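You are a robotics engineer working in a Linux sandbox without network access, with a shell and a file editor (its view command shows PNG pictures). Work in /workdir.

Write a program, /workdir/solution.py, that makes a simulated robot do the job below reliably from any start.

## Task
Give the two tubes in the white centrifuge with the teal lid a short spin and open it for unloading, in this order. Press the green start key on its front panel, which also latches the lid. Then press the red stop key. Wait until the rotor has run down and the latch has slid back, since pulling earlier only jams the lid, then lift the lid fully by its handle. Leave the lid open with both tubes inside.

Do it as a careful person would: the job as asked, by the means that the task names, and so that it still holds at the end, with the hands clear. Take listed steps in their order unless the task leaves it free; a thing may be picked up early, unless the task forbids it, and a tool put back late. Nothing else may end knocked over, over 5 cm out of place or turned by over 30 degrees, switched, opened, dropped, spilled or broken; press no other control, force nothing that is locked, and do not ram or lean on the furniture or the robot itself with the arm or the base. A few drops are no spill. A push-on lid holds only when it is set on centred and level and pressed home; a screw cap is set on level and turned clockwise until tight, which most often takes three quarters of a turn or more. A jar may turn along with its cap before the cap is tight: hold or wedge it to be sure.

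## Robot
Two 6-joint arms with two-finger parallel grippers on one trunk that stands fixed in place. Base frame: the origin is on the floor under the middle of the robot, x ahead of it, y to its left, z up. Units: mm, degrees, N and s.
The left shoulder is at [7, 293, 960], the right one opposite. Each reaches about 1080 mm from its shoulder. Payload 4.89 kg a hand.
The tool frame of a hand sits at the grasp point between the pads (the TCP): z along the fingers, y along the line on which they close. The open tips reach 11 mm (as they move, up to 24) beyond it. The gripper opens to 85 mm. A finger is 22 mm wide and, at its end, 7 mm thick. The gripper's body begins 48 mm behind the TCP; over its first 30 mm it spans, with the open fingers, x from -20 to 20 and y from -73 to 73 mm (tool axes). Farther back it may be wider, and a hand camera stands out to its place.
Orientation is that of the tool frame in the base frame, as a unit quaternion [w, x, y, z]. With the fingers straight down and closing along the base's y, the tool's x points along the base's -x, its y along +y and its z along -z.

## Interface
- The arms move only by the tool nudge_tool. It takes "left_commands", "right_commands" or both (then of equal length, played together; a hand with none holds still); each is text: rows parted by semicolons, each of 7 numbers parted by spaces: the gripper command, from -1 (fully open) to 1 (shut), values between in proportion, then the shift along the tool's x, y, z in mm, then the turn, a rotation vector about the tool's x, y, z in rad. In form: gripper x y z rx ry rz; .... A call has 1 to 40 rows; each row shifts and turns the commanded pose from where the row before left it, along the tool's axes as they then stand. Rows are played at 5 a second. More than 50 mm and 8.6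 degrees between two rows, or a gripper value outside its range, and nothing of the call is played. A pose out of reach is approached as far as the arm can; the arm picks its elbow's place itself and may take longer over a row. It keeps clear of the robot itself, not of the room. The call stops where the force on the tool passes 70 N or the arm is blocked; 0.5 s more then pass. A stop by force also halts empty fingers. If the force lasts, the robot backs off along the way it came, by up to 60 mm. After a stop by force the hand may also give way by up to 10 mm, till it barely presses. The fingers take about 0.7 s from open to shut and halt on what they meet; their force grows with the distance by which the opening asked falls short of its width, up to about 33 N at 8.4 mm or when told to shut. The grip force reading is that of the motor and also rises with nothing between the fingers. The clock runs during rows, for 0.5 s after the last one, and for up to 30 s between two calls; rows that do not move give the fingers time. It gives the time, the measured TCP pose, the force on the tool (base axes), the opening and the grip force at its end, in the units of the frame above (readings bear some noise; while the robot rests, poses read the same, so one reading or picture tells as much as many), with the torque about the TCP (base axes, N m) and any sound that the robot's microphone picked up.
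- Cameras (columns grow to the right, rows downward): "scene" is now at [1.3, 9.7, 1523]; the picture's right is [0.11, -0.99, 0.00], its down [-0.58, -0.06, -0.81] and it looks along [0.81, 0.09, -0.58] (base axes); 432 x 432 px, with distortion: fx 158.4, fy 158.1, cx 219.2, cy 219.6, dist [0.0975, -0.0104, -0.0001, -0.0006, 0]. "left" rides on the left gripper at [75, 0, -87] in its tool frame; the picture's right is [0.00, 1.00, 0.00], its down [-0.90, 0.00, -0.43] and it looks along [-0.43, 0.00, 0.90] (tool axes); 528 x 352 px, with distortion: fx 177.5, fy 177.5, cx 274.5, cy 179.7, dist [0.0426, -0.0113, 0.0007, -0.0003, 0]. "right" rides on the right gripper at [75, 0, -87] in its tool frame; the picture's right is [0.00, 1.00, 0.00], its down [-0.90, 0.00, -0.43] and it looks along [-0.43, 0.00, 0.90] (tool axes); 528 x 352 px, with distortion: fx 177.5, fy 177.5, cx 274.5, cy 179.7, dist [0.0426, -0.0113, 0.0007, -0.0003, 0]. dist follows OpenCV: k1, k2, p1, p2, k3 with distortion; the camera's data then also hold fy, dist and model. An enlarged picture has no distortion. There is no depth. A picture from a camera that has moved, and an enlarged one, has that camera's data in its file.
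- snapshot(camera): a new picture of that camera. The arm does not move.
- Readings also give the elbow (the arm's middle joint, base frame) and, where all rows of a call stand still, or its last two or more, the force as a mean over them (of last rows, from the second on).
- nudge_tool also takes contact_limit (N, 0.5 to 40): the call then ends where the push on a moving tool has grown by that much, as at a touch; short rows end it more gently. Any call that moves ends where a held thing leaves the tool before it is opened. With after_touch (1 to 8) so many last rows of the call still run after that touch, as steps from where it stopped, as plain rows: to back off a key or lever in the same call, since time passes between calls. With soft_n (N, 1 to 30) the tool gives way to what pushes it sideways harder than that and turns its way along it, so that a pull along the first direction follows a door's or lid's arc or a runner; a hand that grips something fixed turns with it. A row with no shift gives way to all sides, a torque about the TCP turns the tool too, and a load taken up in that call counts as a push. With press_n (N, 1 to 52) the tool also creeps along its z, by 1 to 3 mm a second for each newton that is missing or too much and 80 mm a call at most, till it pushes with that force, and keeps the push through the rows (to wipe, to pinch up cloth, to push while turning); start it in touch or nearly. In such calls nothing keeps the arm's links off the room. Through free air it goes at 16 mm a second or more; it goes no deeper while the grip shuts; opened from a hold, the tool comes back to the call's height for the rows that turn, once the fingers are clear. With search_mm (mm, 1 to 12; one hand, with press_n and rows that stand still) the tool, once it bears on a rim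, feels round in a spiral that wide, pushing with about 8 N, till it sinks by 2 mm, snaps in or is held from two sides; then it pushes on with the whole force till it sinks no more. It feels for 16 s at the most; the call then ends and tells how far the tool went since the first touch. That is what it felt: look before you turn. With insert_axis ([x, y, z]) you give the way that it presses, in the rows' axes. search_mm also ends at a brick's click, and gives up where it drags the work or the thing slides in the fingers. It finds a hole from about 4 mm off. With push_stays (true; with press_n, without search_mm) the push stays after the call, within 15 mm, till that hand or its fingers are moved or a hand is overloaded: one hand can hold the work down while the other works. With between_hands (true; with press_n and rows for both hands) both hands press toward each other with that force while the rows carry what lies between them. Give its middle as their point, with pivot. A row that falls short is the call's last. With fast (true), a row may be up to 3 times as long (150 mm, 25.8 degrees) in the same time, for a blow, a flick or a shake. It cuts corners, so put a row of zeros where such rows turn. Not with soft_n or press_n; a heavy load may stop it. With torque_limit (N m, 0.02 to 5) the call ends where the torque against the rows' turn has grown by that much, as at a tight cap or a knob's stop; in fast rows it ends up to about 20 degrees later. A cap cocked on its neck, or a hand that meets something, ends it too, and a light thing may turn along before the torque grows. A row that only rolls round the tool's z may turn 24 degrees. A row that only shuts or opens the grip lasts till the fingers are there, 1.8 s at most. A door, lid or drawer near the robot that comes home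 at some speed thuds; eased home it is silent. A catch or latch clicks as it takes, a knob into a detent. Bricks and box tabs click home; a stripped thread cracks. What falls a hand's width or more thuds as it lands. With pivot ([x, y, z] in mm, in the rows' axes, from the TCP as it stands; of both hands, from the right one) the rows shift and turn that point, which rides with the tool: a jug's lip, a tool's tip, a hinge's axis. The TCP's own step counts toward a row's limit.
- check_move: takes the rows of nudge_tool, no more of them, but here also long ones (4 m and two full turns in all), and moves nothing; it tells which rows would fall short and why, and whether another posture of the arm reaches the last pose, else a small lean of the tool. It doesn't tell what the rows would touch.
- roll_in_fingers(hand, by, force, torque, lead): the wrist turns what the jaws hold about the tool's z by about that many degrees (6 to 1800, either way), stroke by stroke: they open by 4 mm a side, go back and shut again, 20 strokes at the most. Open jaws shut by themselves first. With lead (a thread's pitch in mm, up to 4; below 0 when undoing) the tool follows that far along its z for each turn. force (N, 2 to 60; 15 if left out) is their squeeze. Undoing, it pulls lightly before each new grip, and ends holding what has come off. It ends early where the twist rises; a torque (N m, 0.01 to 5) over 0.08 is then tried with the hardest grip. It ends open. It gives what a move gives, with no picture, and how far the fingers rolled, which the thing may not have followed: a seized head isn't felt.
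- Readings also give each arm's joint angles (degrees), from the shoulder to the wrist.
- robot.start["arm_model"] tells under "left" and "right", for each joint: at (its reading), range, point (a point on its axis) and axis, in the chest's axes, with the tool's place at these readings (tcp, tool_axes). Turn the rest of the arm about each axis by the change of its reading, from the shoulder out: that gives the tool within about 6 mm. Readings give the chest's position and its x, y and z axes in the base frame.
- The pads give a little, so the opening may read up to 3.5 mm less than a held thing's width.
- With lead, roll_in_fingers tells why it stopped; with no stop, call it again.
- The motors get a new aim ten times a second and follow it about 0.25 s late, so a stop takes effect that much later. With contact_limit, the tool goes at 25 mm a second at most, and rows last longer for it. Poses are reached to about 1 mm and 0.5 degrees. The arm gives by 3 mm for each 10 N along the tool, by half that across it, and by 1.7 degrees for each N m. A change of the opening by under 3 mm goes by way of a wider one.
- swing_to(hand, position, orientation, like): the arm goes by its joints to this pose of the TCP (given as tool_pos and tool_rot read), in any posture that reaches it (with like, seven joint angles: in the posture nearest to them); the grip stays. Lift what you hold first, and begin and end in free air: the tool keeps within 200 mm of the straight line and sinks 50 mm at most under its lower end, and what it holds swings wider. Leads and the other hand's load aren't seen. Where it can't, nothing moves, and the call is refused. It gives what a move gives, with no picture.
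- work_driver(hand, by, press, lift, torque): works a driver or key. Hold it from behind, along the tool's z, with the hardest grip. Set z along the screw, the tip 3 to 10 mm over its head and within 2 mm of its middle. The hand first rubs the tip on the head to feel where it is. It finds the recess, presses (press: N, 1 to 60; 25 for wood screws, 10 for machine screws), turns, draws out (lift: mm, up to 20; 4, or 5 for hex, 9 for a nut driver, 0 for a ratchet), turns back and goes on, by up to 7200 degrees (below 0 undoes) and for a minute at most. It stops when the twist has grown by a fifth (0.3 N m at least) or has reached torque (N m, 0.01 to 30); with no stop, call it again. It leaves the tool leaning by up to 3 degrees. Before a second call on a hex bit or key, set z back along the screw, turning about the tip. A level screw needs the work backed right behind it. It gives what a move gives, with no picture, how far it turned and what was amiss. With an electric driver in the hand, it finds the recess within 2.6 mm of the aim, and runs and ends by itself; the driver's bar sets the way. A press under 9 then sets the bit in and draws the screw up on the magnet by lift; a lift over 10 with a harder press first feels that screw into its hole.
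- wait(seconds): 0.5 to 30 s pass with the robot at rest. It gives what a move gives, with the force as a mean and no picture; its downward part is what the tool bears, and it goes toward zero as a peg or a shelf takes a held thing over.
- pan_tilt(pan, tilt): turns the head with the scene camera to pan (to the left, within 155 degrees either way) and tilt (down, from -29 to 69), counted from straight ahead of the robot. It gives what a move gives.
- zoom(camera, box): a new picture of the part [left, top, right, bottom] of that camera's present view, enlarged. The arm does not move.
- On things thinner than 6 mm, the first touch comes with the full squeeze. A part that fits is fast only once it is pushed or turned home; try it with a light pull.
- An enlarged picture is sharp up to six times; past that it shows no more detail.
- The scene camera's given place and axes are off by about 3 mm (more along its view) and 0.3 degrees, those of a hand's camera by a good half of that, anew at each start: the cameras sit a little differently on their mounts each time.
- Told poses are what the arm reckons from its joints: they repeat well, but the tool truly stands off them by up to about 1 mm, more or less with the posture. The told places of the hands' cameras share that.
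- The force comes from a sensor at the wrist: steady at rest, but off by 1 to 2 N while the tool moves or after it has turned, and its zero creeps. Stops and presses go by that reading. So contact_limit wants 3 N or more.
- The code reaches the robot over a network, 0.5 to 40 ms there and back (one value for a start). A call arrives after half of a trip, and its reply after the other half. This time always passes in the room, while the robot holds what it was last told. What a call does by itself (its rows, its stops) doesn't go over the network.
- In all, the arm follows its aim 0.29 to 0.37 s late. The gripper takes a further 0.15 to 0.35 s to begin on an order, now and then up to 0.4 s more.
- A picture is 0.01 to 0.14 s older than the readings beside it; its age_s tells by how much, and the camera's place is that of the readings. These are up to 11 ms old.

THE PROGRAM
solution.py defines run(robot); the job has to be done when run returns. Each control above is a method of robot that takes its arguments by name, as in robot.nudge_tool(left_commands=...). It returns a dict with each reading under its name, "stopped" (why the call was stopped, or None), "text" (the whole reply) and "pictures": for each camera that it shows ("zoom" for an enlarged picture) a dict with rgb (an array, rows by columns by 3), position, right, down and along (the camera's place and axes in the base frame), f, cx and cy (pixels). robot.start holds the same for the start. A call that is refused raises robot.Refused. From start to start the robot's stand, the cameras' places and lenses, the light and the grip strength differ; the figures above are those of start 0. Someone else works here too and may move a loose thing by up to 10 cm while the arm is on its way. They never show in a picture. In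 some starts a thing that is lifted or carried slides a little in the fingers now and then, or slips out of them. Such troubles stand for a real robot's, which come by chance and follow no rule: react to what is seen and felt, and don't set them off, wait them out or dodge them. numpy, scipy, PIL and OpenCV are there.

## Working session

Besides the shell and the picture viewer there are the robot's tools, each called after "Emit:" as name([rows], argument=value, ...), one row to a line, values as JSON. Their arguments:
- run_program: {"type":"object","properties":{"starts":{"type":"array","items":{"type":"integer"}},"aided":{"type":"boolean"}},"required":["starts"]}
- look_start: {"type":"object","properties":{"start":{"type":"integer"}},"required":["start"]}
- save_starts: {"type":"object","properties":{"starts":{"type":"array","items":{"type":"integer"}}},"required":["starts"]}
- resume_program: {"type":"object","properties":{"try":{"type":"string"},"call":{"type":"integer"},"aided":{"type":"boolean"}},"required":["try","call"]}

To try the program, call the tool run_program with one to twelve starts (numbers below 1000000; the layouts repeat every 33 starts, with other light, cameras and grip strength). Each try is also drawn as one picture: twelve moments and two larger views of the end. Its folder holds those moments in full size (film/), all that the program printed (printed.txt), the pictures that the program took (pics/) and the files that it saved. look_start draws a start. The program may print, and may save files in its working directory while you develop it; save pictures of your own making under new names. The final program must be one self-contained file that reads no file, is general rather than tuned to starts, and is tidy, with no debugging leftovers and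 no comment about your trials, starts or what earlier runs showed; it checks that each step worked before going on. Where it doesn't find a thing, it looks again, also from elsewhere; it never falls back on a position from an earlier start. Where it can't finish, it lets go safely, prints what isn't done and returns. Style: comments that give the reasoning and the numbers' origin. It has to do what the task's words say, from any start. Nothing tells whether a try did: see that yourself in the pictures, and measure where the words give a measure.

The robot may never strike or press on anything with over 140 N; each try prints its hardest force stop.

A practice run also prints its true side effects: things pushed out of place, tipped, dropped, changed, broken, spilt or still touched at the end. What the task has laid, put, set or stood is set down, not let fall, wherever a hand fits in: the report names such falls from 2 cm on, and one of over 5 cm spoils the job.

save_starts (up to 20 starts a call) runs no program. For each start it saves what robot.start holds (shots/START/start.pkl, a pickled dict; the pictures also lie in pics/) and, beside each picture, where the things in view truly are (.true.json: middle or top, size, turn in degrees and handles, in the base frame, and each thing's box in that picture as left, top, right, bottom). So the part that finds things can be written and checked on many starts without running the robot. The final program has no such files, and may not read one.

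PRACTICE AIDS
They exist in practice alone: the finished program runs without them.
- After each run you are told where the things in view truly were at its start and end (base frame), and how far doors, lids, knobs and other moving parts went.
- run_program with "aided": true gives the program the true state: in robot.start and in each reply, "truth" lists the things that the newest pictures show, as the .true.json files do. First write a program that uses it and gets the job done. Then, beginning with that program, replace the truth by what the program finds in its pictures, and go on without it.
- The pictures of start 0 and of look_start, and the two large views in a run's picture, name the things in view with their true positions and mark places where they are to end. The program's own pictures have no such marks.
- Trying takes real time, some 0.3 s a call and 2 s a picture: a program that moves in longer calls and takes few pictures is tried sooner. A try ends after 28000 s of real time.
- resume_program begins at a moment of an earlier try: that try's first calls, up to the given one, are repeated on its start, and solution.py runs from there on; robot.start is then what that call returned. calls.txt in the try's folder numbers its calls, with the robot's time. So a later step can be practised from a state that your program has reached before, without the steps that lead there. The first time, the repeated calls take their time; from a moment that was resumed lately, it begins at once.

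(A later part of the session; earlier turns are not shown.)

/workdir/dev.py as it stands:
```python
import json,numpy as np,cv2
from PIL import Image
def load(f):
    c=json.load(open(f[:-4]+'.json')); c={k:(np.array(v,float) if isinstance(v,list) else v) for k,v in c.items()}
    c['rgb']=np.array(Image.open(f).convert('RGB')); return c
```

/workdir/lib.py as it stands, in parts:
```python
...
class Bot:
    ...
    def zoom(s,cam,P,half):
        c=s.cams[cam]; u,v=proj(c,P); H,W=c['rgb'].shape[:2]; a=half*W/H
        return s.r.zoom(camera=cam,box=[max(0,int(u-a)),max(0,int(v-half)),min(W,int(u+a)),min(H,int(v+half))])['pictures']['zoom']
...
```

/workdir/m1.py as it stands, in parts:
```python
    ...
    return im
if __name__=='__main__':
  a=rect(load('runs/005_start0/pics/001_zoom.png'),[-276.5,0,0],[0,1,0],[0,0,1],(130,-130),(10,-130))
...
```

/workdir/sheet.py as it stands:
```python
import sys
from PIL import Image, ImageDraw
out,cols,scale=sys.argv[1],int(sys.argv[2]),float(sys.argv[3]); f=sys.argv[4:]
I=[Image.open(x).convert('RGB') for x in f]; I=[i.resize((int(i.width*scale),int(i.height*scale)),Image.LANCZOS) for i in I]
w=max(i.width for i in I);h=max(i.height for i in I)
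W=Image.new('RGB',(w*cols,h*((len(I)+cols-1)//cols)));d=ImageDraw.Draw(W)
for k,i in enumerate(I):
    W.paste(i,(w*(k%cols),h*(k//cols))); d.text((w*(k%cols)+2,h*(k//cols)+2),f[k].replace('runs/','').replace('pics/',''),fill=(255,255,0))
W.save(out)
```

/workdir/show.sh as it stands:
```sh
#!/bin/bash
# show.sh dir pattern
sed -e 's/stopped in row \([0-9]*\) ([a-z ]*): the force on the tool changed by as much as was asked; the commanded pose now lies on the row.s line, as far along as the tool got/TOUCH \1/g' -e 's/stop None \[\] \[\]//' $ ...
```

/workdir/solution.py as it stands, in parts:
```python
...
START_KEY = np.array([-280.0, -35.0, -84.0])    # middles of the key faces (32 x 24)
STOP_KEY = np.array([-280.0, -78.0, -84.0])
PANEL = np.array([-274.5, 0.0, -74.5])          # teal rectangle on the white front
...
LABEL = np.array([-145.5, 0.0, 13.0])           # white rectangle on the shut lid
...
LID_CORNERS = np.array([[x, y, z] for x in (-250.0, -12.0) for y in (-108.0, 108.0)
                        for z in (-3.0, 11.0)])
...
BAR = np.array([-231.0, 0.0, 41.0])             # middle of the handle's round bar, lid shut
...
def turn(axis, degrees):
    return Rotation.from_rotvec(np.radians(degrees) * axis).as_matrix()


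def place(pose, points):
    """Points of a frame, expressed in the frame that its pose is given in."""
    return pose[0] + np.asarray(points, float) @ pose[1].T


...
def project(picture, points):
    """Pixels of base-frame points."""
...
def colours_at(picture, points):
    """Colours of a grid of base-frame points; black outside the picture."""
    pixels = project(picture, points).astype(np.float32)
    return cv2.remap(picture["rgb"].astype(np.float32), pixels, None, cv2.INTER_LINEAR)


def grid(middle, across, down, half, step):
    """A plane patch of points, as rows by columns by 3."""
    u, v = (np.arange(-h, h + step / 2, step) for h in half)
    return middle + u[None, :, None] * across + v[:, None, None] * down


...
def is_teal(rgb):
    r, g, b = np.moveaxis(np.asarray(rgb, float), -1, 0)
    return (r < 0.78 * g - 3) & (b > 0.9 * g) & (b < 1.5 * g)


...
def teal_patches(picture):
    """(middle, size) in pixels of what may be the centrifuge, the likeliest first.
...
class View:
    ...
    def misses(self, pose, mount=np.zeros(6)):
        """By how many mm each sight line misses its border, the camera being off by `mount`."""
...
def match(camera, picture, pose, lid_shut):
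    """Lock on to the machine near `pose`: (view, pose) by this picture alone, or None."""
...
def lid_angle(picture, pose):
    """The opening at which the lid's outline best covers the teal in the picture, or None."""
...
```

```bash
cd /workdir && ./show.sh runs/012_start4 | head -40; ./show.sh runs/012_start6 | tail -52; ls runs/012_start4/pics/*.png | head -20 | xargs -n1 basename | tr '\n' ' '; python3 sheet.py pics/a.png 4 0.7 $(ls runs/012_start4/pics/*zoom.png | head -16)
```

```text
   match scene (64, array([ 862.4,  122.5, 1026.3]), np.float64(-0.32), np.float64(0.24))
4 t 5.3 right 17 None [505.7, 88.6, 1001.6] F [-4.5, 2.8, 1.1] w 0.0 35.7 q [50, 26, 0, 106, 175, 129, 35] 
   match right (31, array([ 854.1,  122.4, 1024.2]), np.float64(-0.05), np.float64(0.03))
   fused [ 855.6  121.3 1024.3] bar- [ 855.6  122.4 1024.3] -0.28
   read_display ready
9 t 10.4 left 11 None [554.0, 57.4, 1142.5] F [-0.4, 0.4, 0.5] w 85.2 0.1 q [25, 10, 0, 82, 100, 94, 25] 
   match left (55, array([ 854.7,  122.7, 1026. ]), np.float64(-0.22), np.float64(0.28))
   fused [ 855.2  121.6 1024.8] bar- [ 855.2  122.6 1024.8] -0.24
   latch_gap 0.7224866151809692
   match right (31, array([ 854.1,  122.3, 1024.2]), np.float64(-0.01), np.float64(0.01))
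   fused [ 855.2  121.6 1024.8] bar- [ 855.2  122.5 1024.8] -0.23
16 t 15.0 right 2 None [537.3, 87.4, 946.2] F [-4.5, 3.2, 1.6] w 0.0 36.2 q [48, 34, 0, 106, 183, 128, 33] 
17 t 19.7 right 23 8.0 [531.7, 87.2, 945.9] F [-0.4, -0.3, -1.1] w 0.0 36.5 q [48, 34, 0, 106, 183, 128, 33] stop None ['a touch in row 16; it went on from row 23', 'heard: click'] []
18 t 21.0 right 3 None [498.9, 88.1, 1000.1] F [0.4, 0.0, -0.9] w 0.0 36.2 q [51, 26, 0, 107, 176, 130, 35] 
   read_display spinning
   latch_gap 0.39614561200141907
   read_display spinning
   match right (30, array([ 853.9,  122.3, 1024.3]), np.float64(0.01), np.float64(0.06))
   fused [ 855.2  121.6 1024.8] bar- [ 855.2  122.5 1024.8] -0.22
28 t 30.2 right 3 None [536.9, 45.2, 946.4] F [0.0, -0.1, -0.9] w 0.0 36.3 q [45, 31, 0, 112, 188, 125, 30] 
29 t 35.0 right 23 8.0 [531.7, 44.6, 945.0] F [0.2, 0.1, 0.5] w 0.0 36.3 q [45, 31, 0, 112, 188, 126, 30] stop None ['a touch in row 17; it went on from row 23', 'heard: click'] []
30 t 36.4 right 4 None [499.7, 88.2, 1001.1] F [1.2, -0.2, -0.2] w 0.0 36.2 q [51, 26, 0, 107, 175, 130, 35] 
   read_display None
   read_display None
   read_display None
   read_display None
   read_display None
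   read_display None
   read_display None
   read_display None
   read_display None
   read_display None
   read_display None
   read_display None
Setback: the display does not show STOPPED after the stop key
67 t 81.8 left 11 None [326.1, 209.5, 1368.2] F [0.1, 0.0, -0.6] w 85.2 0.0 q [15, -14, 0, 66, 53, 90, 15] 
68 t 86.0 right 17 None [366.5, -121.5, 1389.3] F [3.9, -2.7, -1.4] w 0.0 36.6 q [26, 0, 0, 51, 51, 90, 26] 
   match scene (64, array([ 862.2,  122.5, 1026.1]), np.float64(-0.3), np.float64(0.47))
72 t 91.2 right 17 None [506.2, 89.8, 1001.4] F [0.5, -0.4, 0.2] w 0.0 36.0 q [50, 27, 0, 106, 175, 129, 35] 
   match right (31, array([ 854. ,  122.3, 1024.2]), np.float64(-0.03), np.float64(0.02))
   match right (31, array([ 907.1,   23.4, 1023.3]), np.float64(0.12), np.float64(0.06))
   fused [ 908.3   22.8 1022.7] bar- [ 908.3   23.2 1022.7] -0.11
28 t 30.4 right 3 None [589.7, -54.8, 943.6] F [0.1, -0.2, -0.3] w 0.0 28.1 q [32, 28, 0, 119, 198, 116, 20] 
29 t 34.7 right 24 8.0 [582.3, -54.7, 944.6] F [0.5, -0.7, -0.5] w 0.0 28.5 q [33, 27, 0, 120, 198, 116, 20] stop None ['a touch in row 15; it went on from row 24', 'heard: click'] []
30 t 36.2 right 4 None [551.6, -12.0, 998.5] F [0.2, -0.1, -0.4] w 0.0 27.6 q [39, 22, 0, 117, 186, 121, 25] 
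   read_display stopped
   latch_gap 0.6823834776878357
36 t 45.2 right 18 None [363.1, -139.5, 1408.0] F [0.7, 2.9, 0.7] w 0.0 28.5 q [24, 0, 0, 47, 48, 90, 24] 
   pitch 70.0
48 t 48.7 left 13 None [647.4, 55.2, 1145.2] F [1.1, 2.2, -1.2] w 26.2 0.1 q [16, 12, 0, 87, 123, 76, 105] 
   match left (32, array([ 904.9,   22.7, 1023.7]), np.float64(0.0), np.float64(0.19))
   fused [ 906.9   21.3 1023. ] bar- [ 906.9   22.2 1023. ] -0.2
51 t 51.6 left 4 None [662.7, 36.7, 1100.7] F [0.3, 2.3, -0.9] w 26.2 0.1 q [17, 16, 0, 88, 128, 77, 106] 
52 t 53.5 left 6 8.0 [672.2, 26.2, 1075.2] F [0.2, -0.1, -0.5] w 26.2 0.0 q [18, 19, 0, 88, 132, 77, 107] 
53 t 55.2 left 3 None [671.5, 26.2, 1075.1] F [-3.5, 0.6, -0.6] w 9.9 21.4 q [18, 19, 0, 88, 132, 77, 107] 
54 t 58.3 left 12 10.0 [673.7, 26.3, 1086.7] F [-3.8, 0.2, -3.0] w 9.9 22.0 q [18, 19, 0, 87, 130, 77, 107] 
55 t 60.9 left 6 20.0 [688.6, 26.1, 1133.2] F [-4.1, 0.0, -1.5] w 9.9 21.4 q [17, 19, 0, 79, 123, 76, 106] 
56 t 63.6 left 6 20.0 [713.3, 26.2, 1176.5] F [-5.0, 3.5, -0.2] w 9.9 21.8 q [16, 22, 0, 69, 115, 76, 106] 
57 t 66.3 left 6 20.0 [746.1, 26.1, 1213.3] F [-4.2, -0.7, -0.1] w 9.9 22.2 q [16, 27, 0, 57, 108, 76, 105] 
58 t 68.9 left 6 20.0 [785.9, 26.2, 1241.7] F [-3.2, 1.6, 0.3] w 9.9 22.1 q [15, 34, 0, 41, 99, 75, 104] 
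59 t 71.0 left 6 20.0 [819.0, 26.3, 1257.1] F [-2.2, -1.2, -0.5] w 9.9 21.7 q [14, 42, 0, 24, 90, 75, 103] 
60 t 72.7 left 3 None [820.4, 26.8, 1256.2] F [0.2, -0.4, -0.2] w 18.2 0.0 q [14, 42, 0, 24, 91, 75, 104] 
61 t 74.4 left 5 None [806.2, 41.6, 1296.0] F [0.5, -0.5, -0.4] w 18.2 0.0 q [13, 42, 0, 18, 84, 75, 103] 
62 t 75.9 left 4 None [736.7, 112.6, 1352.6] F [1.2, 0.5, -0.4] w 85.1 0.1 q [5, 20, 0, 50, 97, 62, 95] 
   lid_angle 60.0
   pitch 64.0
   pitch 61.0
70 t 79.5 left 9 None [755.4, 47.0, 1255.1] F [0.5, 0.5, -0.3] w 85.1 0.1 q [11, 23, 0, 61, 114, 65, 100] 
71 t 82.1 left 9 8.0 [769.4, 30.5, 1228.0] F [0.5, -0.5, -0.3] w 85.1 0.1 q [12, 25, 0, 62, 119, 65, 102] stop TOUCH 9 ["TOUCH 9"] []
Setback: the left hand was stopped: TOUCH 9
72 t 84.0 left 6 None [746.6, 59.6, 1272.4] F [-0.2, -0.7, -0.5] w 85.1 0.1 q [10, 21, 0, 62, 113, 64, 100] 
73 t 87.3 left 13 None [357.8, 149.9, 1410.8] F [-0.5, -3.8, 1.5] w 85.1 0.1 q [23, -1, 0, 48, 47, 90, 23] 
   match scene (32, array([ 903.5,   21.4, 1022.5]), np.float64(-0.15), np.float64(0.05))
77 t 92.7 right 18 None [547.2, -13.1, 997.5] F [0.2, -0.6, 0.3] w 0.0 27.7 q [39, 21, 0, 117, 186, 121, 25] 
   match right (30, array([ 907.3,   23.3, 1023. ]), np.float64(0.03), np.float64(0.02))
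   fused [ 906.6   22.7 1023. ] bar- [ 906.6   23.1 1023. ] -0.11
80 t 98.3 right 18 None [362.9, -138.6, 1406.8] F [0.7, 2.2, 1.2] w 0.0 28.5 q [24, 0, 0, 48, 48, 90, 24] 
81 t 101.4 left 12 None [736.9, 114.3, 1353.9] F [-0.5, -0.3, -0.2] w 85.1 0.0 q [5, 20, 0, 49, 97, 62, 95] 
   lid_angle 61.0
   pitch 70.0
   pitch 65.0
   pitch 61.0
101 t 105.1 left 8 None [759.4, 48.1, 1256.8] F [0.0, -0.3, -0.2] w 85.1 0.0 q [11, 24, 0, 60, 113, 65, 101] 
102 t 107.4 left 8 8.0 [774.0, 29.9, 1225.3] F [-1.8, 0.6, 0.3] w 85.1 0.1 q [12, 27, 0, 60, 116, 65, 102] 
103 t 114.4 left 32 15.0 [897.8, 28.4, 1237.7] F [-1.7, 0.3, 0.9] w 85.1 0.1 q [10, 48, 0, 24, 106, 65, 100] 
104 t 117.8 left 14 6.0 [917.3, 28.3, 1235.9] F [-2.8, 0.6, 3.0] w 86.1 0.3 q [10, 56, 0, 10, 100, 65, 100] stop TOUCH 14 ["TOUCH 14"] []
105 t 119.9 left 7 None [892.1, 58.2, 1279.3] F [0.8, -0.3, -0.5] w 85.1 0.0 q [8, 48, 0, 16, 98, 64, 98] 
106 t 121.8 left 6 None [737.4, 113.2, 1352.3] F [1.0, 0.0, 0.0] w 85.1 0.1 q [5, 20, 0, 50, 97, 62, 95] 
   lid_angle 93.5
   tubes_inside True
109 t 126.2 left 13 None [357.0, 151.4, 1412.4] F [0.2, -2.4, 1.3] w 85.1 0.0 q [23, -1, 0, 47, 46, 90, 23] 
Done: the tubes are spun and the lid is open.
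000_left.png 000_right.png 000_scene.png 002_scene.png 003_zoom.png 007_zoom.png 009_zoom.png 013_zoom.png 015_zoom.png 017_zoom.png 023_zoom.png 027_zoom.png 029_zoom.png 031_zoom.png 037_zoom.png 041_zoom.png 044_zoom.png 048_zoom.png 051_zoom.png 055_zoom.png 
```

View /workdir/pics/a.png

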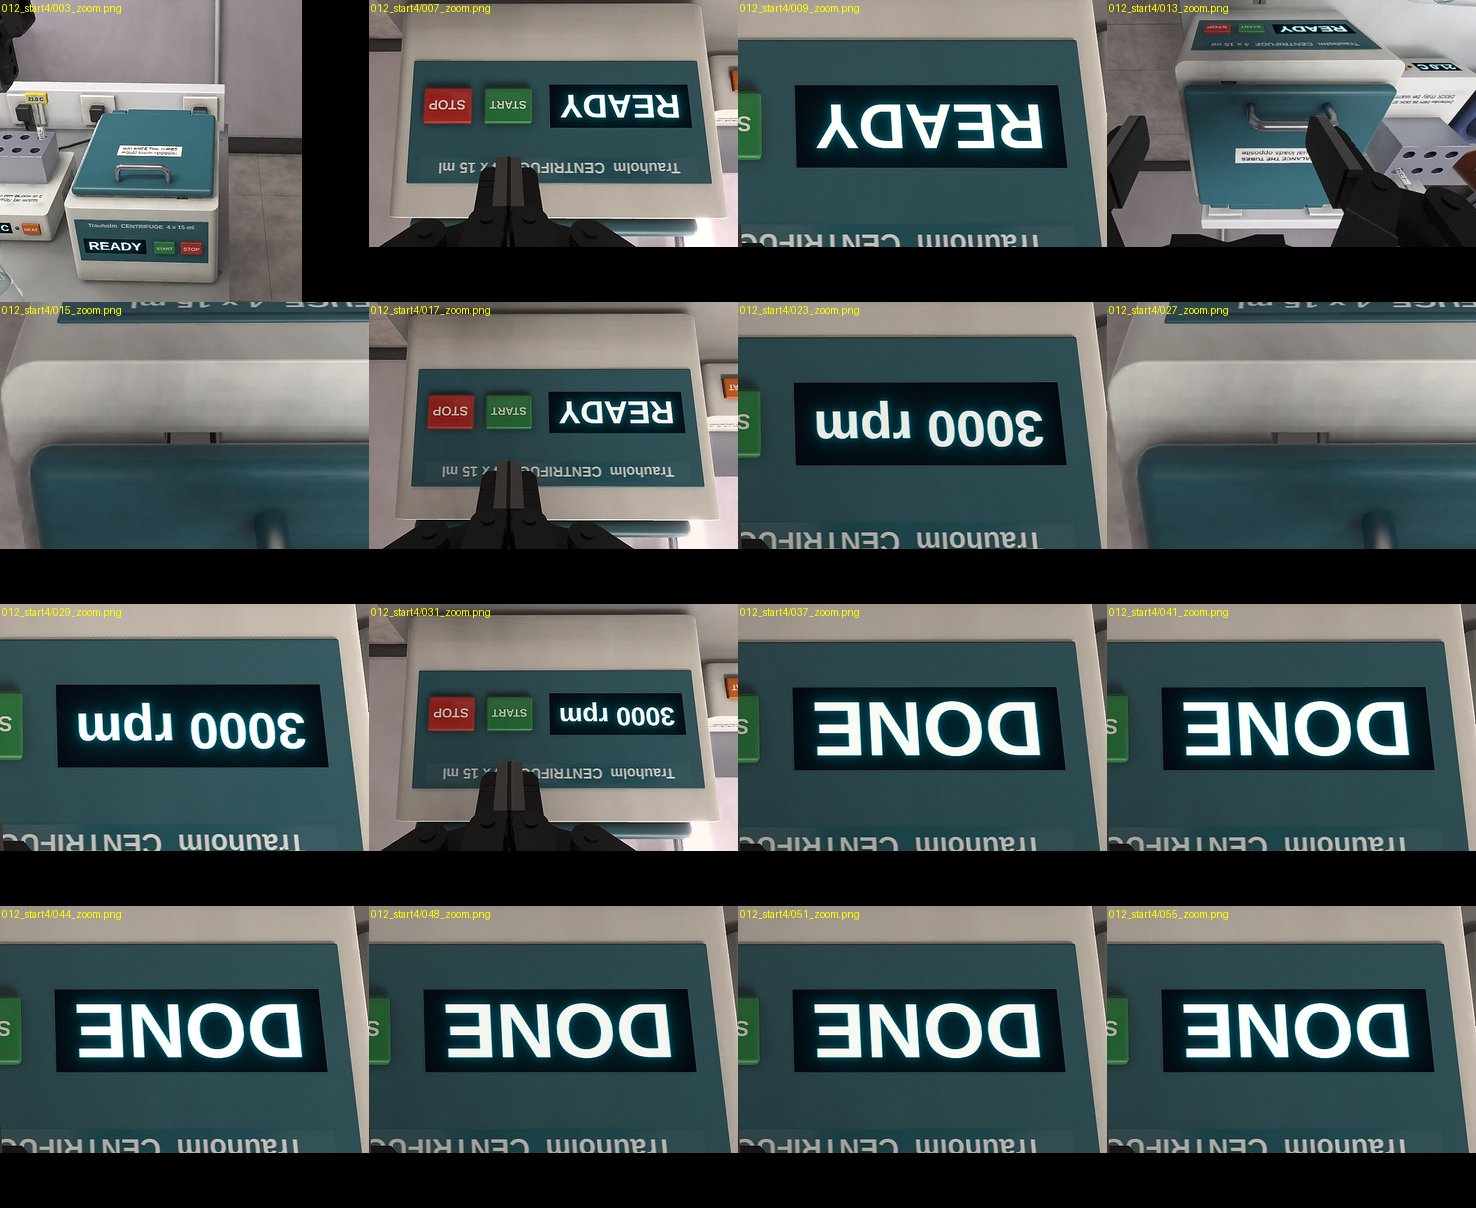

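```bash
cd /workdir && for s in 3 4 5 6 7 8 9 10 11; do echo -n "$s: "; grep "click" runs/012_start$s/log.txt | head -2 | awk '{printf "%s ", $3}'; grep -m1 -c "read_display stopped" runs/012_start$s/log.txt; done; for s in 9 10; do ./show.sh runs/012_start$s | tail -16; done; grep -h "match" runs/012_start*/log.txt | awk '{print $2,$3}' | sort | uniq -c
```

```text
3: 20.5 35.9 0
4: 19.7 35.0 0
5: 19.5 34.6 0
6: 20.0 34.7 1
7: 19.4 34.5 0
8: 19.7 34.6 0
9: 19.8 34.9 1
10: 19.0 34.1 1
11: 19.7 35.1 0
60 t 73.1 left 3 None [820.0, 25.3, 1255.1] F [0.4, 0.2, 0.3] w 17.7 0.0 q [14, 42, 0, 24, 91, 76, 104] 
61 t 74.8 left 5 None [806.2, 40.5, 1294.7] F [0.8, -0.4, -0.2] w 17.7 0.0 q [14, 43, 0, 18, 84, 75, 103] 
62 t 77.0 left 4 None [735.1, 111.7, 1354.0] F [0.4, 0.6, 0.4] w 85.2 0.0 q [5, 20, 0, 49, 97, 62, 95] 
   lid_angle 59.5
   pitch 63.5
   pitch 61.5
69 t 80.5 left 9 None [752.0, 47.9, 1253.3] F [1.0, 0.8, 0.4] w 85.2 0.1 q [11, 22, 0, 63, 116, 65, 101] 
70 t 82.8 left 8 8.0 [768.5, 27.7, 1223.4] F [-0.2, 0.0, 0.1] w 85.2 0.2 q [12, 25, 0, 62, 120, 66, 102] 
71 t 90.0 left 32 15.0 [896.0, 28.3, 1239.2] F [-0.9, -0.2, -0.9] w 84.8 0.0 q [10, 48, 0, 25, 106, 66, 100] 
72 t 93.5 left 14 6.0 [920.1, 27.8, 1237.1] F [-4.2, -0.4, 2.6] w 86.0 0.2 q [10, 57, 0, 7, 98, 65, 100] 
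73 t 95.3 left 6 None [896.1, 58.6, 1279.1] F [0.3, -0.4, -0.8] w 85.2 0.0 q [8, 50, 0, 14, 97, 64, 98] 
74 t 97.2 left 6 None [736.2, 111.9, 1354.0] F [0.1, -0.3, -0.3] w 85.2 0.1 q [5, 20, 0, 49, 97, 62, 95] 
   lid_angle 93.5
   tubes_inside True
77 t 101.6 left 13 None [355.4, 157.0, 1368.1] F [-0.6, -1.3, -1.9] w 85.2 0.1 q [22, -6, 0, 61, 54, 90, 22] 
Done: the tubes are spun and the lid is open.
53 t 74.7 left 3 None [803.3, 128.2, 1265.5] F [0.1, -0.2, -0.1] w 18.4 0.0 q [6, 39, 0, 24, 77, 71, 96] 
54 t 76.4 left 5 None [795.9, 143.0, 1305.4] F [-0.3, 0.0, -0.7] w 18.4 0.0 q [5, 44, 0, 9, 66, 71, 95] 
55 t 77.9 left 4 None [685.4, 213.7, 1351.2] F [-0.4, 0.3, 0.2] w 85.0 0.0 q [-5, 8, 0, 64, 94, 58, 85] 
   lid_angle 67.5
   pitch 71.5
   pitch 71.5
60 t 81.5 left 9 None [736.9, 149.6, 1270.3] F [-0.4, 0.5, 0.4] w 85.0 0.1 q [1, 18, 0, 61, 98, 60, 92] 
61 t 83.8 left 8 8.0 [747.6, 130.0, 1237.5] F [-1.3, 0.2, 0.5] w 85.0 0.0 q [3, 20, 0, 64, 104, 61, 94] 
62 t 90.9 left 32 15.0 [846.4, 129.4, 1243.9] F [-1.0, -0.2, -0.2] w 85.0 0.1 q [3, 37, 0, 37, 94, 61, 93] 
63 t 94.3 left 14 6.0 [865.7, 129.3, 1242.3] F [-2.9, 0.7, 2.2] w 85.7 0.1 q [3, 41, 0, 30, 92, 61, 93] stop TOUCH 14 ["TOUCH 14"] []
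64 t 96.2 left 6 None [849.2, 159.2, 1288.9] F [0.2, 0.2, -0.1] w 85.0 0.1 q [0, 40, 0, 24, 83, 60, 91] 
65 t 98.2 left 6 None [685.8, 213.7, 1352.6] F [0.1, -0.1, 0.1] w 85.0 0.0 q [-5, 8, 0, 63, 94, 58, 85] 
   lid_angle 95.0
   tubes_inside True
68 t 102.6 left 13 None [337.2, 195.9, 1367.8] F [4.6, -0.2, 1.1] w 85.0 0.1 q [17, -11, 0, 65, 53, 90, 17] 
Done: the tubes are spun and the lid is open.
      1 left (26,
      4 left (32,
      1 left (46,
      1 left (47,
      1 left (52,
      2 left (53,
      1 left (54,
      1 left (55,
     36 right (30,
     16 right (31,
      1 scene (32,
     21 scene (64,
```

```bash
cd /workdir && cat > cal2.py <<'EOF'
from dev import *; import main,glob; from main import *
np.set_printoptions(precision=2,suppress=True,linewidth=200)
def truth(s):
    k=s%33; return (np.array([906,22.45,1024.]) if k in (0,3,6,9) else np.array([856,122.45,1024.]) if k in (1,4,7,10,12,14) else np.array([856,72.45,1024.])),np.eye(3)
if __name__=='__main__':
 for it in range(2):
  obs=[]
  for s in range(3,12):
    true=truth(s); Z_=sorted(glob.glob(f'runs/012_start{s}/pics/*zoom.png'))
    L=[('scene',Z_[0]),('right',Z_[1]),('left',Z_[3])]
    if s in (6,9,10): L.append(('left',Z_[12]))
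    for cam,f in L:
        c=load(f); r=match(cam,c,true,True)
        if not r: print(s,f,'none'); continue
        if it==1: print(s,cam,len(r[0].spots),place(r[1],BAR)-place(true,BAR),np.degrees(r[1][1][1,0]).round(2))
        obs.append((s,cam,f,r[0],true))
  keys=sorted({(o[0],o[1]) for o in obs})
  P0,PH,L0,LH=main.PANEL.copy(),np.array(main.PANEL_HALF),main.LABEL.copy(),np.array(main.LABEL_HALF)
  def res(x,show=False):
    out=[x[10:]]
    for s,cam,f,v,true in obs:
        sp0=v.spots.copy(); sp=sp0.copy(); pan=sp0[:,2]<0
        sp[pan]=P0+x[:3]+(sp0[pan]-P0)*[1,1+x[3]/PH[0],1+x[4]/PH[1]]
        sp[~pan]=L0+x[5:8]+(sp0[~pan]-L0)*[1+x[9]/LH[1],1+x[8]/LH[0],1]
        k=keys.index((s,cam)); m=x[10+6*k:16+6*k]*np.array([3,3,5,.3,.3,.3])*(1 if cam=='scene' else .55)
        v.spots=sp; e=v.misses(true,m); v.spots=sp0; out.append(e)
        if show: print(s,f,pan.sum(),(~pan).sum(),np.median(np.abs(e)).round(2),np.abs(e).max().round(1),m)
    return np.concatenate(out)
  x=least_squares(res,np.zeros(10+6*len(keys)),loss='soft_l1',f_scale=1).x
  main.PANEL=P0+x[:3]; main.PANEL_HALF=tuple(PH+x[3:5]); main.LABEL=L0+x[5:8]; main.LABEL_HALF=tuple(LH+x[8:10])
  print(main.PANEL,np.array(main.PANEL_HALF),main.LABEL,np.array(main.LABEL_HALF))
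EOF
python3 cal2.py
```

```text
[-275.54   -0.45  -74.42] [105.    45.03] [-144.74   -0.47   11.8 ] [55.26 15.3 ]
3 scene 64 [ 1.43 -1.19 -5.53] -0.09
3 right 30 [-3.29 -1.42  0.4 ] -0.2
3 left 47 [-2.43 -1.68  0.01] -0.02
4 scene 64 [7.43 0.6  1.79] -0.17
4 right 31 [-0.88  0.34  0.07] -0.0
4 left 55 [-0.24  0.88  1.82] -0.15
5 scene 64 [ 0.06 -0.71  1.75] 0.14
5 right 30 [-1.62  1.29 -0.09] -0.11
5 left 53 [-2.34  1.38  4.12] -0.05
6 scene 64 [-1.46 -0.54 -1.72] -0.11
6 right 31 [ 2.28  1.72 -0.91] 0.36
6 left 26 [ 6.29  1.47 -3.94] -0.16
6 left 32 [-1.36  0.86  0.13] -0.02
7 scene 64 [2.83 4.48 0.52] 0.37
7 right 30 [ 0.43 -2.39  2.46] -0.22
7 left 53 [-1.25 -1.49  1.26] -0.18
8 scene 64 [-0.33  1.15  2.56] -0.03
8 right 31 [-3.94 -0.35 -0.36] 0.2
8 left 54 [ 0.47 -1.62  0.65] 0.05
9 scene 64 [-0.21 -1.26 -3.02] 0.05
9 right 30 [-0.18  0.08 -0.13] 0.18
9 left 53 [ 1.99  0.76 -0.16] -0.09
9 left 32 [-0.01  0.81 -2.69] -0.02
10 scene 64 [-0.45 -1.16 -5.51] 0.1
10 right 30 [ 1.61 -0.25 -3.44] 0.32
10 left 32 [-0.52  2.61  0.45] -0.36
10 left 32 [ 0.17  2.17 -0.96] -0.1
11 scene 60 [3.45 0.52 4.84] -0.21
11 right 31 [-0.23  0.92 -0.3 ] -0.01
11 left 47 [-1.54  1.07  2.18] -0.06
[-275.49   -0.46  -74.42] [105.    45.03] [-144.73   -0.48   11.83] [55.26 15.3 ]
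```

```bash
cd /workdir && sed -i 's/22.45,1024/22.0,1024/g; s/72.45,1024/72.0,1024/' cal2.py && cat > t2.py <<'EOF'
from cal2 import *
from PIL import Image
F=[(3,'runs/011_start3/pics/093_left.png'),(4,'runs/011_start4/pics/084_left.png'),(5,'runs/011_start5/pics/112_left.png')]+[(s,sorted(glob.glob(f'runs/012_start{s}/pics/*left.png'))[-1]) for s in (6,9,10)]+[(s,f'runs/009_start{s}/pics/065_left.png') for s in range(3)]
ims=[]
for s,f in F:
    c=load(f); print(s,lid_angle(c,truth(s)))
    im=cv2.resize(c['rgb'],None,fx=3,fy=3,interpolation=cv2.INTER_CUBIC)
    t=cv2.resize(is_teal(cv2.blur(c['rgb'],(3,3))).astype(np.uint8),None,fx=3,fy=3,interpolation=cv2.INTER_NEAREST)
    cv2.drawContours(im,cv2.findContours(t,cv2.RETR_LIST,cv2.CHAIN_APPROX_NONE)[0],-1,(255,255,0),1)
    for a in LID_CORNERS:
      for b in LID_CORNERS:
        if np.sum(a!=b)==1:
            px=project(c,place(truth(s),np.linspace(a,b,6)@turn(Y,95).T))*3+1
            cv2.polylines(im,[px.round().astype(np.int32)],False,(255,0,0),1)
    ims.append(im[190:720,450:900])
Image.fromarray(np.vstack([np.hstack(ims[:3]),np.hstack(ims[3:6])])).save('pics/a.png')
EOF
python3 t2.py
```

```text
3 94.5
4 94.5
5 94.0
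6 93.5
9 93.5
10 94.0
0 95.0
1 94.5
2 95.5
```

View /workdir/pics/a.png

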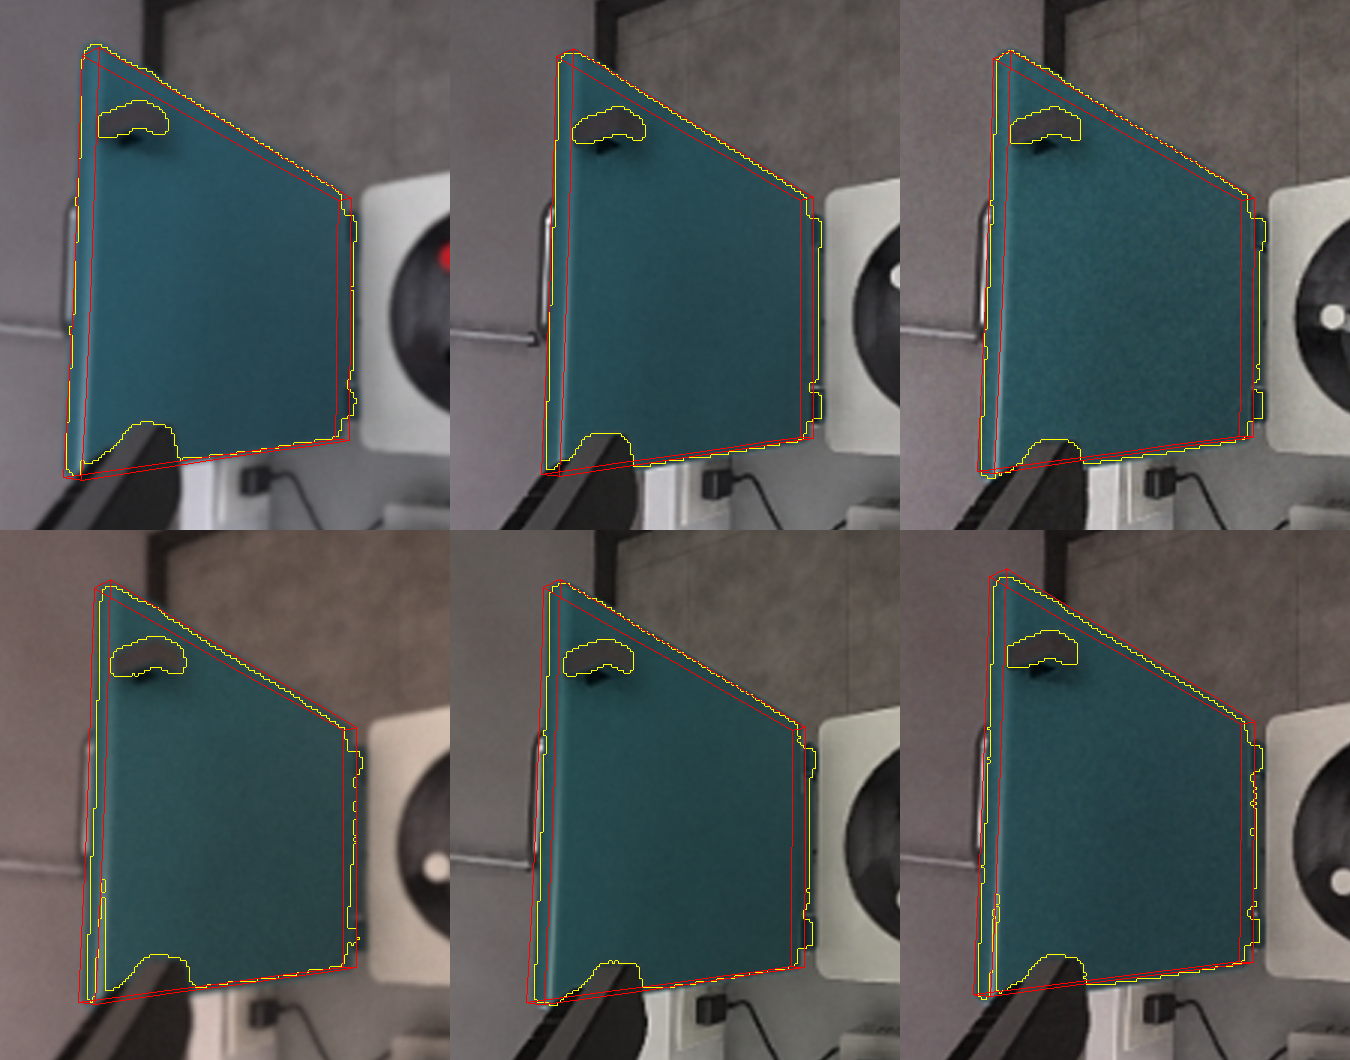

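Emit:
save_starts(starts=[33,34,35,36,37,38,39,40,41,42,43,44,45,46,47,48,49,50,51,52])

```text
shots/33: start.pkl, pics/000_scene.true.json, pics/000_right.true.json, pics/000_left.true.json
shots/34: start.pkl, pics/000_scene.true.json, pics/000_right.true.json, pics/000_left.true.json
shots/35: start.pkl, pics/000_scene.true.json, pics/000_right.true.json, pics/000_left.true.json
shots/36: start.pkl, pics/000_scene.true.json, pics/000_right.true.json, pics/000_left.true.json
shots/37: start.pkl, pics/000_scene.true.json, pics/000_right.true.json, pics/000_left.true.json
shots/38: start.pkl, pics/000_scene.true.json, pics/000_right.true.json, pics/000_left.true.json
shots/39: start.pkl, pics/000_scene.true.json, pics/000_right.true.json, pics/000_left.true.json
shots/40: start.pkl, pics/000_scene.true.json, pics/000_right.true.json, pics/000_left.true.json
shots/41: start.pkl, pics/000_scene.true.json, pics/000_right.true.json, pics/000_left.true.json
shots/42: start.pkl, pics/000_scene.true.json, pics/000_right.true.json, pics/000_left.true.json
shots/43: start.pkl, pics/000_scene.true.json, pics/000_right.true.json, pics/000_left.true.json
shots/44: start.pkl, pics/000_scene.true.json, pics/000_right.true.json, pics/000_left.true.json
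shots/45: start.pkl, pics/000_scene.true.json, pics/000_right.true.json, pics/000_left.true.json
shots/46: start.pkl, pics/000_scene.true.json, pics/000_right.true.json, pics/000_left.true.json
shots/47: start.pkl, pics/000_scene.true.json, pics/000_right.true.json, pics/000_left.true.json
shots/48: start.pkl, pics/000_scene.true.json, pics/000_right.true.json, pics/000_left.true.json
shots/49: start.pkl, pics/000_scene.true.json, pics/000_right.true.json, pics/000_left.true.json
shots/50: start.pkl, pics/000_scene.true.json, pics/000_right.true.json, pics/000_left.true.json
shots/51: start.pkl, pics/000_scene.true.json, pics/000_right.true.json, pics/000_left.true.json
shots/52: start.pkl, pics/000_scene.true.json, pics/000_right.true.json, pics/000_left.true.json
```

Emit:
save_starts(starts=[53,54,55,56,57,58,59,60,61,62,63,64,65,66,67,68,69,70,71,72])

```text
shots/53: start.pkl, pics/000_scene.true.json, pics/000_right.true.json, pics/000_left.true.json
shots/54: start.pkl, pics/000_scene.true.json, pics/000_right.true.json, pics/000_left.true.json
shots/55: start.pkl, pics/000_scene.true.json, pics/000_right.true.json, pics/000_left.true.json
shots/56: start.pkl, pics/000_scene.true.json, pics/000_right.true.json, pics/000_left.true.json
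shots/57: start.pkl, pics/000_scene.true.json, pics/000_right.true.json, pics/000_left.true.json
shots/58: start.pkl, pics/000_scene.true.json, pics/000_right.true.json, pics/000_left.true.json
shots/59: start.pkl, pics/000_scene.true.json, pics/000_right.true.json, pics/000_left.true.json
shots/60: start.pkl, pics/000_scene.true.json, pics/000_right.true.json, pics/000_left.true.json
shots/61: start.pkl, pics/000_scene.true.json, pics/000_right.true.json, pics/000_left.true.json
shots/62: start.pkl, pics/000_scene.true.json, pics/000_right.true.json, pics/000_left.true.json
shots/63: start.pkl, pics/000_scene.true.json, pics/000_right.true.json, pics/000_left.true.json
shots/64: start.pkl, pics/000_scene.true.json, pics/000_right.true.json, pics/000_left.true.json
shots/65: start.pkl, pics/000_scene.true.json, pics/000_right.true.json, pics/000_left.true.json
shots/66: start.pkl, pics/000_scene.true.json, pics/000_right.true.json, pics/000_left.true.json
shots/67: start.pkl, pics/000_scene.true.json, pics/000_right.true.json, pics/000_left.true.json
shots/68: start.pkl, pics/000_scene.true.json, pics/000_right.true.json, pics/000_left.true.json
shots/69: start.pkl, pics/000_scene.true.json, pics/000_right.true.json, pics/000_left.true.json
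shots/70: start.pkl, pics/000_scene.true.json, pics/000_right.true.json, pics/000_left.true.json
shots/71: start.pkl, pics/000_scene.true.json, pics/000_right.true.json, pics/000_left.true.json
shots/72: start.pkl, pics/000_scene.true.json, pics/000_right.true.json, pics/000_left.true.json
```

Emit:
save_starts(starts=[73,74,75,76,77,78,79,80,81,82,83,84,85,86,87,88,89,90,91,92])

```text
shots/73: start.pkl, pics/000_scene.true.json, pics/000_right.true.json, pics/000_left.true.json
shots/74: start.pkl, pics/000_scene.true.json, pics/000_right.true.json, pics/000_left.true.json
shots/75: start.pkl, pics/000_scene.true.json, pics/000_right.true.json, pics/000_left.true.json
shots/76: start.pkl, pics/000_scene.true.json, pics/000_right.true.json, pics/000_left.true.json
shots/77: start.pkl, pics/000_scene.true.json, pics/000_right.true.json, pics/000_left.true.json
shots/78: start.pkl, pics/000_scene.true.json, pics/000_right.true.json, pics/000_left.true.json
shots/79: start.pkl, pics/000_scene.true.json, pics/000_right.true.json, pics/000_left.true.json
shots/80: start.pkl, pics/000_scene.true.json, pics/000_right.true.json, pics/000_left.true.json
shots/81: start.pkl, pics/000_scene.true.json, pics/000_right.true.json, pics/000_left.true.json
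shots/82: start.pkl, pics/000_scene.true.json, pics/000_right.true.json, pics/000_left.true.json
shots/83: start.pkl, pics/000_scene.true.json, pics/000_right.true.json, pics/000_left.true.json
shots/84: start.pkl, pics/000_scene.true.json, pics/000_right.true.json, pics/000_left.true.json
shots/85: start.pkl, pics/000_scene.true.json, pics/000_right.true.json, pics/000_left.true.json
shots/86: start.pkl, pics/000_scene.true.json, pics/000_right.true.json, pics/000_left.true.json
shots/87: start.pkl, pics/000_scene.true.json, pics/000_right.true.json, pics/000_left.true.json
shots/88: start.pkl, pics/000_scene.true.json, pics/000_right.true.json, pics/000_left.true.json
shots/89: start.pkl, pics/000_scene.true.json, pics/000_right.true.json, pics/000_left.true.json
shots/90: start.pkl, pics/000_scene.true.json, pics/000_right.true.json, pics/000_left.true.json
shots/91: start.pkl, pics/000_scene.true.json, pics/000_right.true.json, pics/000_left.true.json
shots/92: start.pkl, pics/000_scene.true.json, pics/000_right.true.json, pics/000_left.true.json
```

```bash
cd /workdir && cat > t3.py <<'EOF'
from cal2 import *
R={k:[] for k in ('lid','panel','green','red','white')}; ids=[]
for s in range(93):
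    T=[t for t in json.load(open(f'shots/{s}/pics/000_scene.true.json'))['things'] if t['name']=='centrifuge lid']
    if not T or np.abs(np.array(T[0]['pivot'])-truth(s)[0]).max()>1: print(s,'layout',T and T[0]['pivot'])
    for cam in ('scene','left','right'):
        c=load(f'shots/{s}/pics/000_{cam}.png')
        col=lambda m,u,v,h: np.median(colours_at(c,place(truth(s),grid(np.array(m,float),u,v,h,1.))).reshape(-1,3),0)
        if cam!='scene':
            px=project(c,place(truth(s),START_KEY))
            if not(0<px[1]<200): 
                pass
        ids.append((s,cam))
        R['lid'].append(col([-80,0,12],X,Y,(30,80))); R['panel'].append(col([-275,0,-60],Y,Z,(80,3))); R['green'].append(col(START_KEY,Y,Z,(8,5))); R['red'].append(col(STOP_KEY,Y,Z,(8,5))); R['white'].append(col([-275,0,-145],Y,Z,(80,8)))
sc=np.array([c=='scene' for s,c in ids])
for k,v in R.items():
    v=np.array(v)[sc]; print(k,'g',np.percentile(v[:,1],[0,5,50,95,100]),'r/g',np.percentile(v[:,0]/v[:,1],[0,5,50,95,100]),'b/g',np.percentile(v[:,2]/v[:,1],[0,5,50,95,100]))
for s in range(93):
    c=load(f'shots/{s}/pics/000_scene.png'); T=[t for t in json.load(open(f'shots/{s}/pics/000_scene.true.json'))['things'] if t['name']=='centrifuge lid']
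    if not T: print(s,'not in view'); continue
    b=T[0]['box']; pt=teal_patches(c); k=[i for i,(m,z) in enumerate(pt) if b[0]<m[0]<b[2] and b[1]<m[1]<b[3]]
    if k[:1]!=[0] or pt[0][1]<.85*(b[2]-b[0]): print(s,k,b,[(m.round().tolist(),int(z)) for m,z in pt])
EOF
python3 t3.py
```

```text
lid g [ 79.46  85.73 104.72 126.83 143.41] r/g [0.47 0.49 0.54 0.57 0.58] b/g [0.99 1.06 1.11 1.2  1.23]
panel g [46.35 51.23 65.27 78.54 90.85] r/g [0.47 0.5  0.57 0.62 0.64] b/g [0.91 0.98 1.08 1.16 1.18]
green g [ 57.83  77.01  96.73 122.18 127.52] r/g [0.45 0.48 0.55 0.62 0.64] b/g [0.61 0.66 0.72 0.81 0.88]
red g [44.   48.87 59.8  78.18 91.21] r/g [1.33 1.45 1.89 2.27 2.43] b/g [0.87 0.92 0.97 1.08 1.12]
white g [102.37 108.84 133.93 160.35 188.39] r/g [0.91 0.95 1.03 1.07 1.1 ] b/g [0.85 0.91 0.95 1.03 1.06]
45 [1] [172, 230, 216, 256] [([189.0, 270.0], 38), ([196.0, 243.0], 41), ([340.0, 68.0], 89)]
52 [1] [183, 199, 240, 235] [([206.0, 250.0], 49), ([214.0, 216.0], 52)]
```

```bash
cd /workdir && sed -e "s/^        col=lambda/        m_=np.median(c['rgb'].reshape(-1,3)\/(c['rgb'].reshape(-1,3).mean(1,keepdims=True)+1),0); c['rgb']=c['rgb']\/m_\n        col=lambda/" t3.py > t4.py && python3 t4.py; python3 - <<'EOF'
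from cal2 import *
for s in range(3,12):
    Z_=sorted(glob.glob(f'runs/012_start{s}/pics/*zoom.png'))
    o=[]
    for cam,f in (('scene',Z_[0]),('right',Z_[1]),('left',Z_[3])):
        c=load(f); a=load(f'runs/012_start{s}/pics/000_{cam}.png')['rgb'].reshape(-1,3); m=np.median(a/(a.mean(1,keepdims=True)+1),0)
        col=lambda m,u,v,h: np.median(colours_at(c,place(truth(s),grid(np.array(m,float),u,v,h,1.))).reshape(-1,3),0)
        for v in (col([-275,0,-60],Y,Z,(80,3)),col(START_KEY,Y,Z,(12,9))):
            w=v/m; o.append('%.2f>%.2f'%(v[2]/v[1],w[2]/w[1]))
    print(s,o)
EOF
```

```text
lid g [ 82.54  87.65 108.25 130.41 145.84] r/g [0.48 0.5  0.52 0.53 0.54] b/g [1.09 1.09 1.1  1.12 1.13]
panel g [48.69 52.72 67.64 81.18 92.39] r/g [0.44 0.51 0.55 0.57 0.59] b/g [0.89 1.01 1.06 1.1  1.11]
green g [ 59.85  79.21  99.44 124.35 130.75] r/g [0.44 0.47 0.53 0.58 0.61] b/g [0.6  0.67 0.71 0.79 0.87]
red g [46.23 49.9  61.63 80.03 94.56] r/g [1.25 1.43 1.81 2.15 2.29] b/g [0.92 0.93 0.96 1.02 1.06]
white g [106.23 112.52 138.24 164.59 191.59] r/g [0.96 0.97 0.98 0.99 1.  ] b/g [0.93 0.94 0.94 0.96 0.97]
45 [1] [172, 230, 216, 256] [([189.0, 270.0], 38), ([196.0, 243.0], 41), ([340.0, 68.0], 89)]
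52 [1] [183, 199, 240, 235] [([206.0, 250.0], 49), ([214.0, 216.0], 52)]
3 ['1.11>1.10', '0.62>0.61', '1.16>1.12', '0.54>0.52', '1.12>1.08', '0.73>0.71']
4 ['1.05>1.05', '0.63>0.63', '1.06>1.09', '0.53>0.55', '1.10>1.09', '0.66>0.66']
5 ['1.08>1.07', '0.60>0.59', '1.08>1.09', '0.54>0.55', '1.05>1.07', '0.68>0.69']
6 ['1.09>1.07', '0.60>0.60', '1.11>1.10', '0.55>0.55', '1.02>1.07', '0.71>0.75']
7 ['1.08>1.08', '0.60>0.59', '1.11>1.10', '0.58>0.57', '1.10>1.08', '0.69>0.68']
8 ['1.19>1.11', '0.63>0.59', '1.23>1.12', '0.64>0.58', '1.22>1.10', '0.76>0.68']
9 ['1.07>1.08', '0.60>0.60', '1.06>1.10', '0.53>0.55', '1.02>1.08', '0.69>0.72']
10 ['1.06>1.07', '0.63>0.64', '1.05>1.10', '0.52>0.54', '1.05>1.07', '0.69>0.71']
11 ['1.07>1.07', '0.62>0.62', '1.11>1.10', '0.58>0.58', '1.09>1.08', '0.70>0.70']
```

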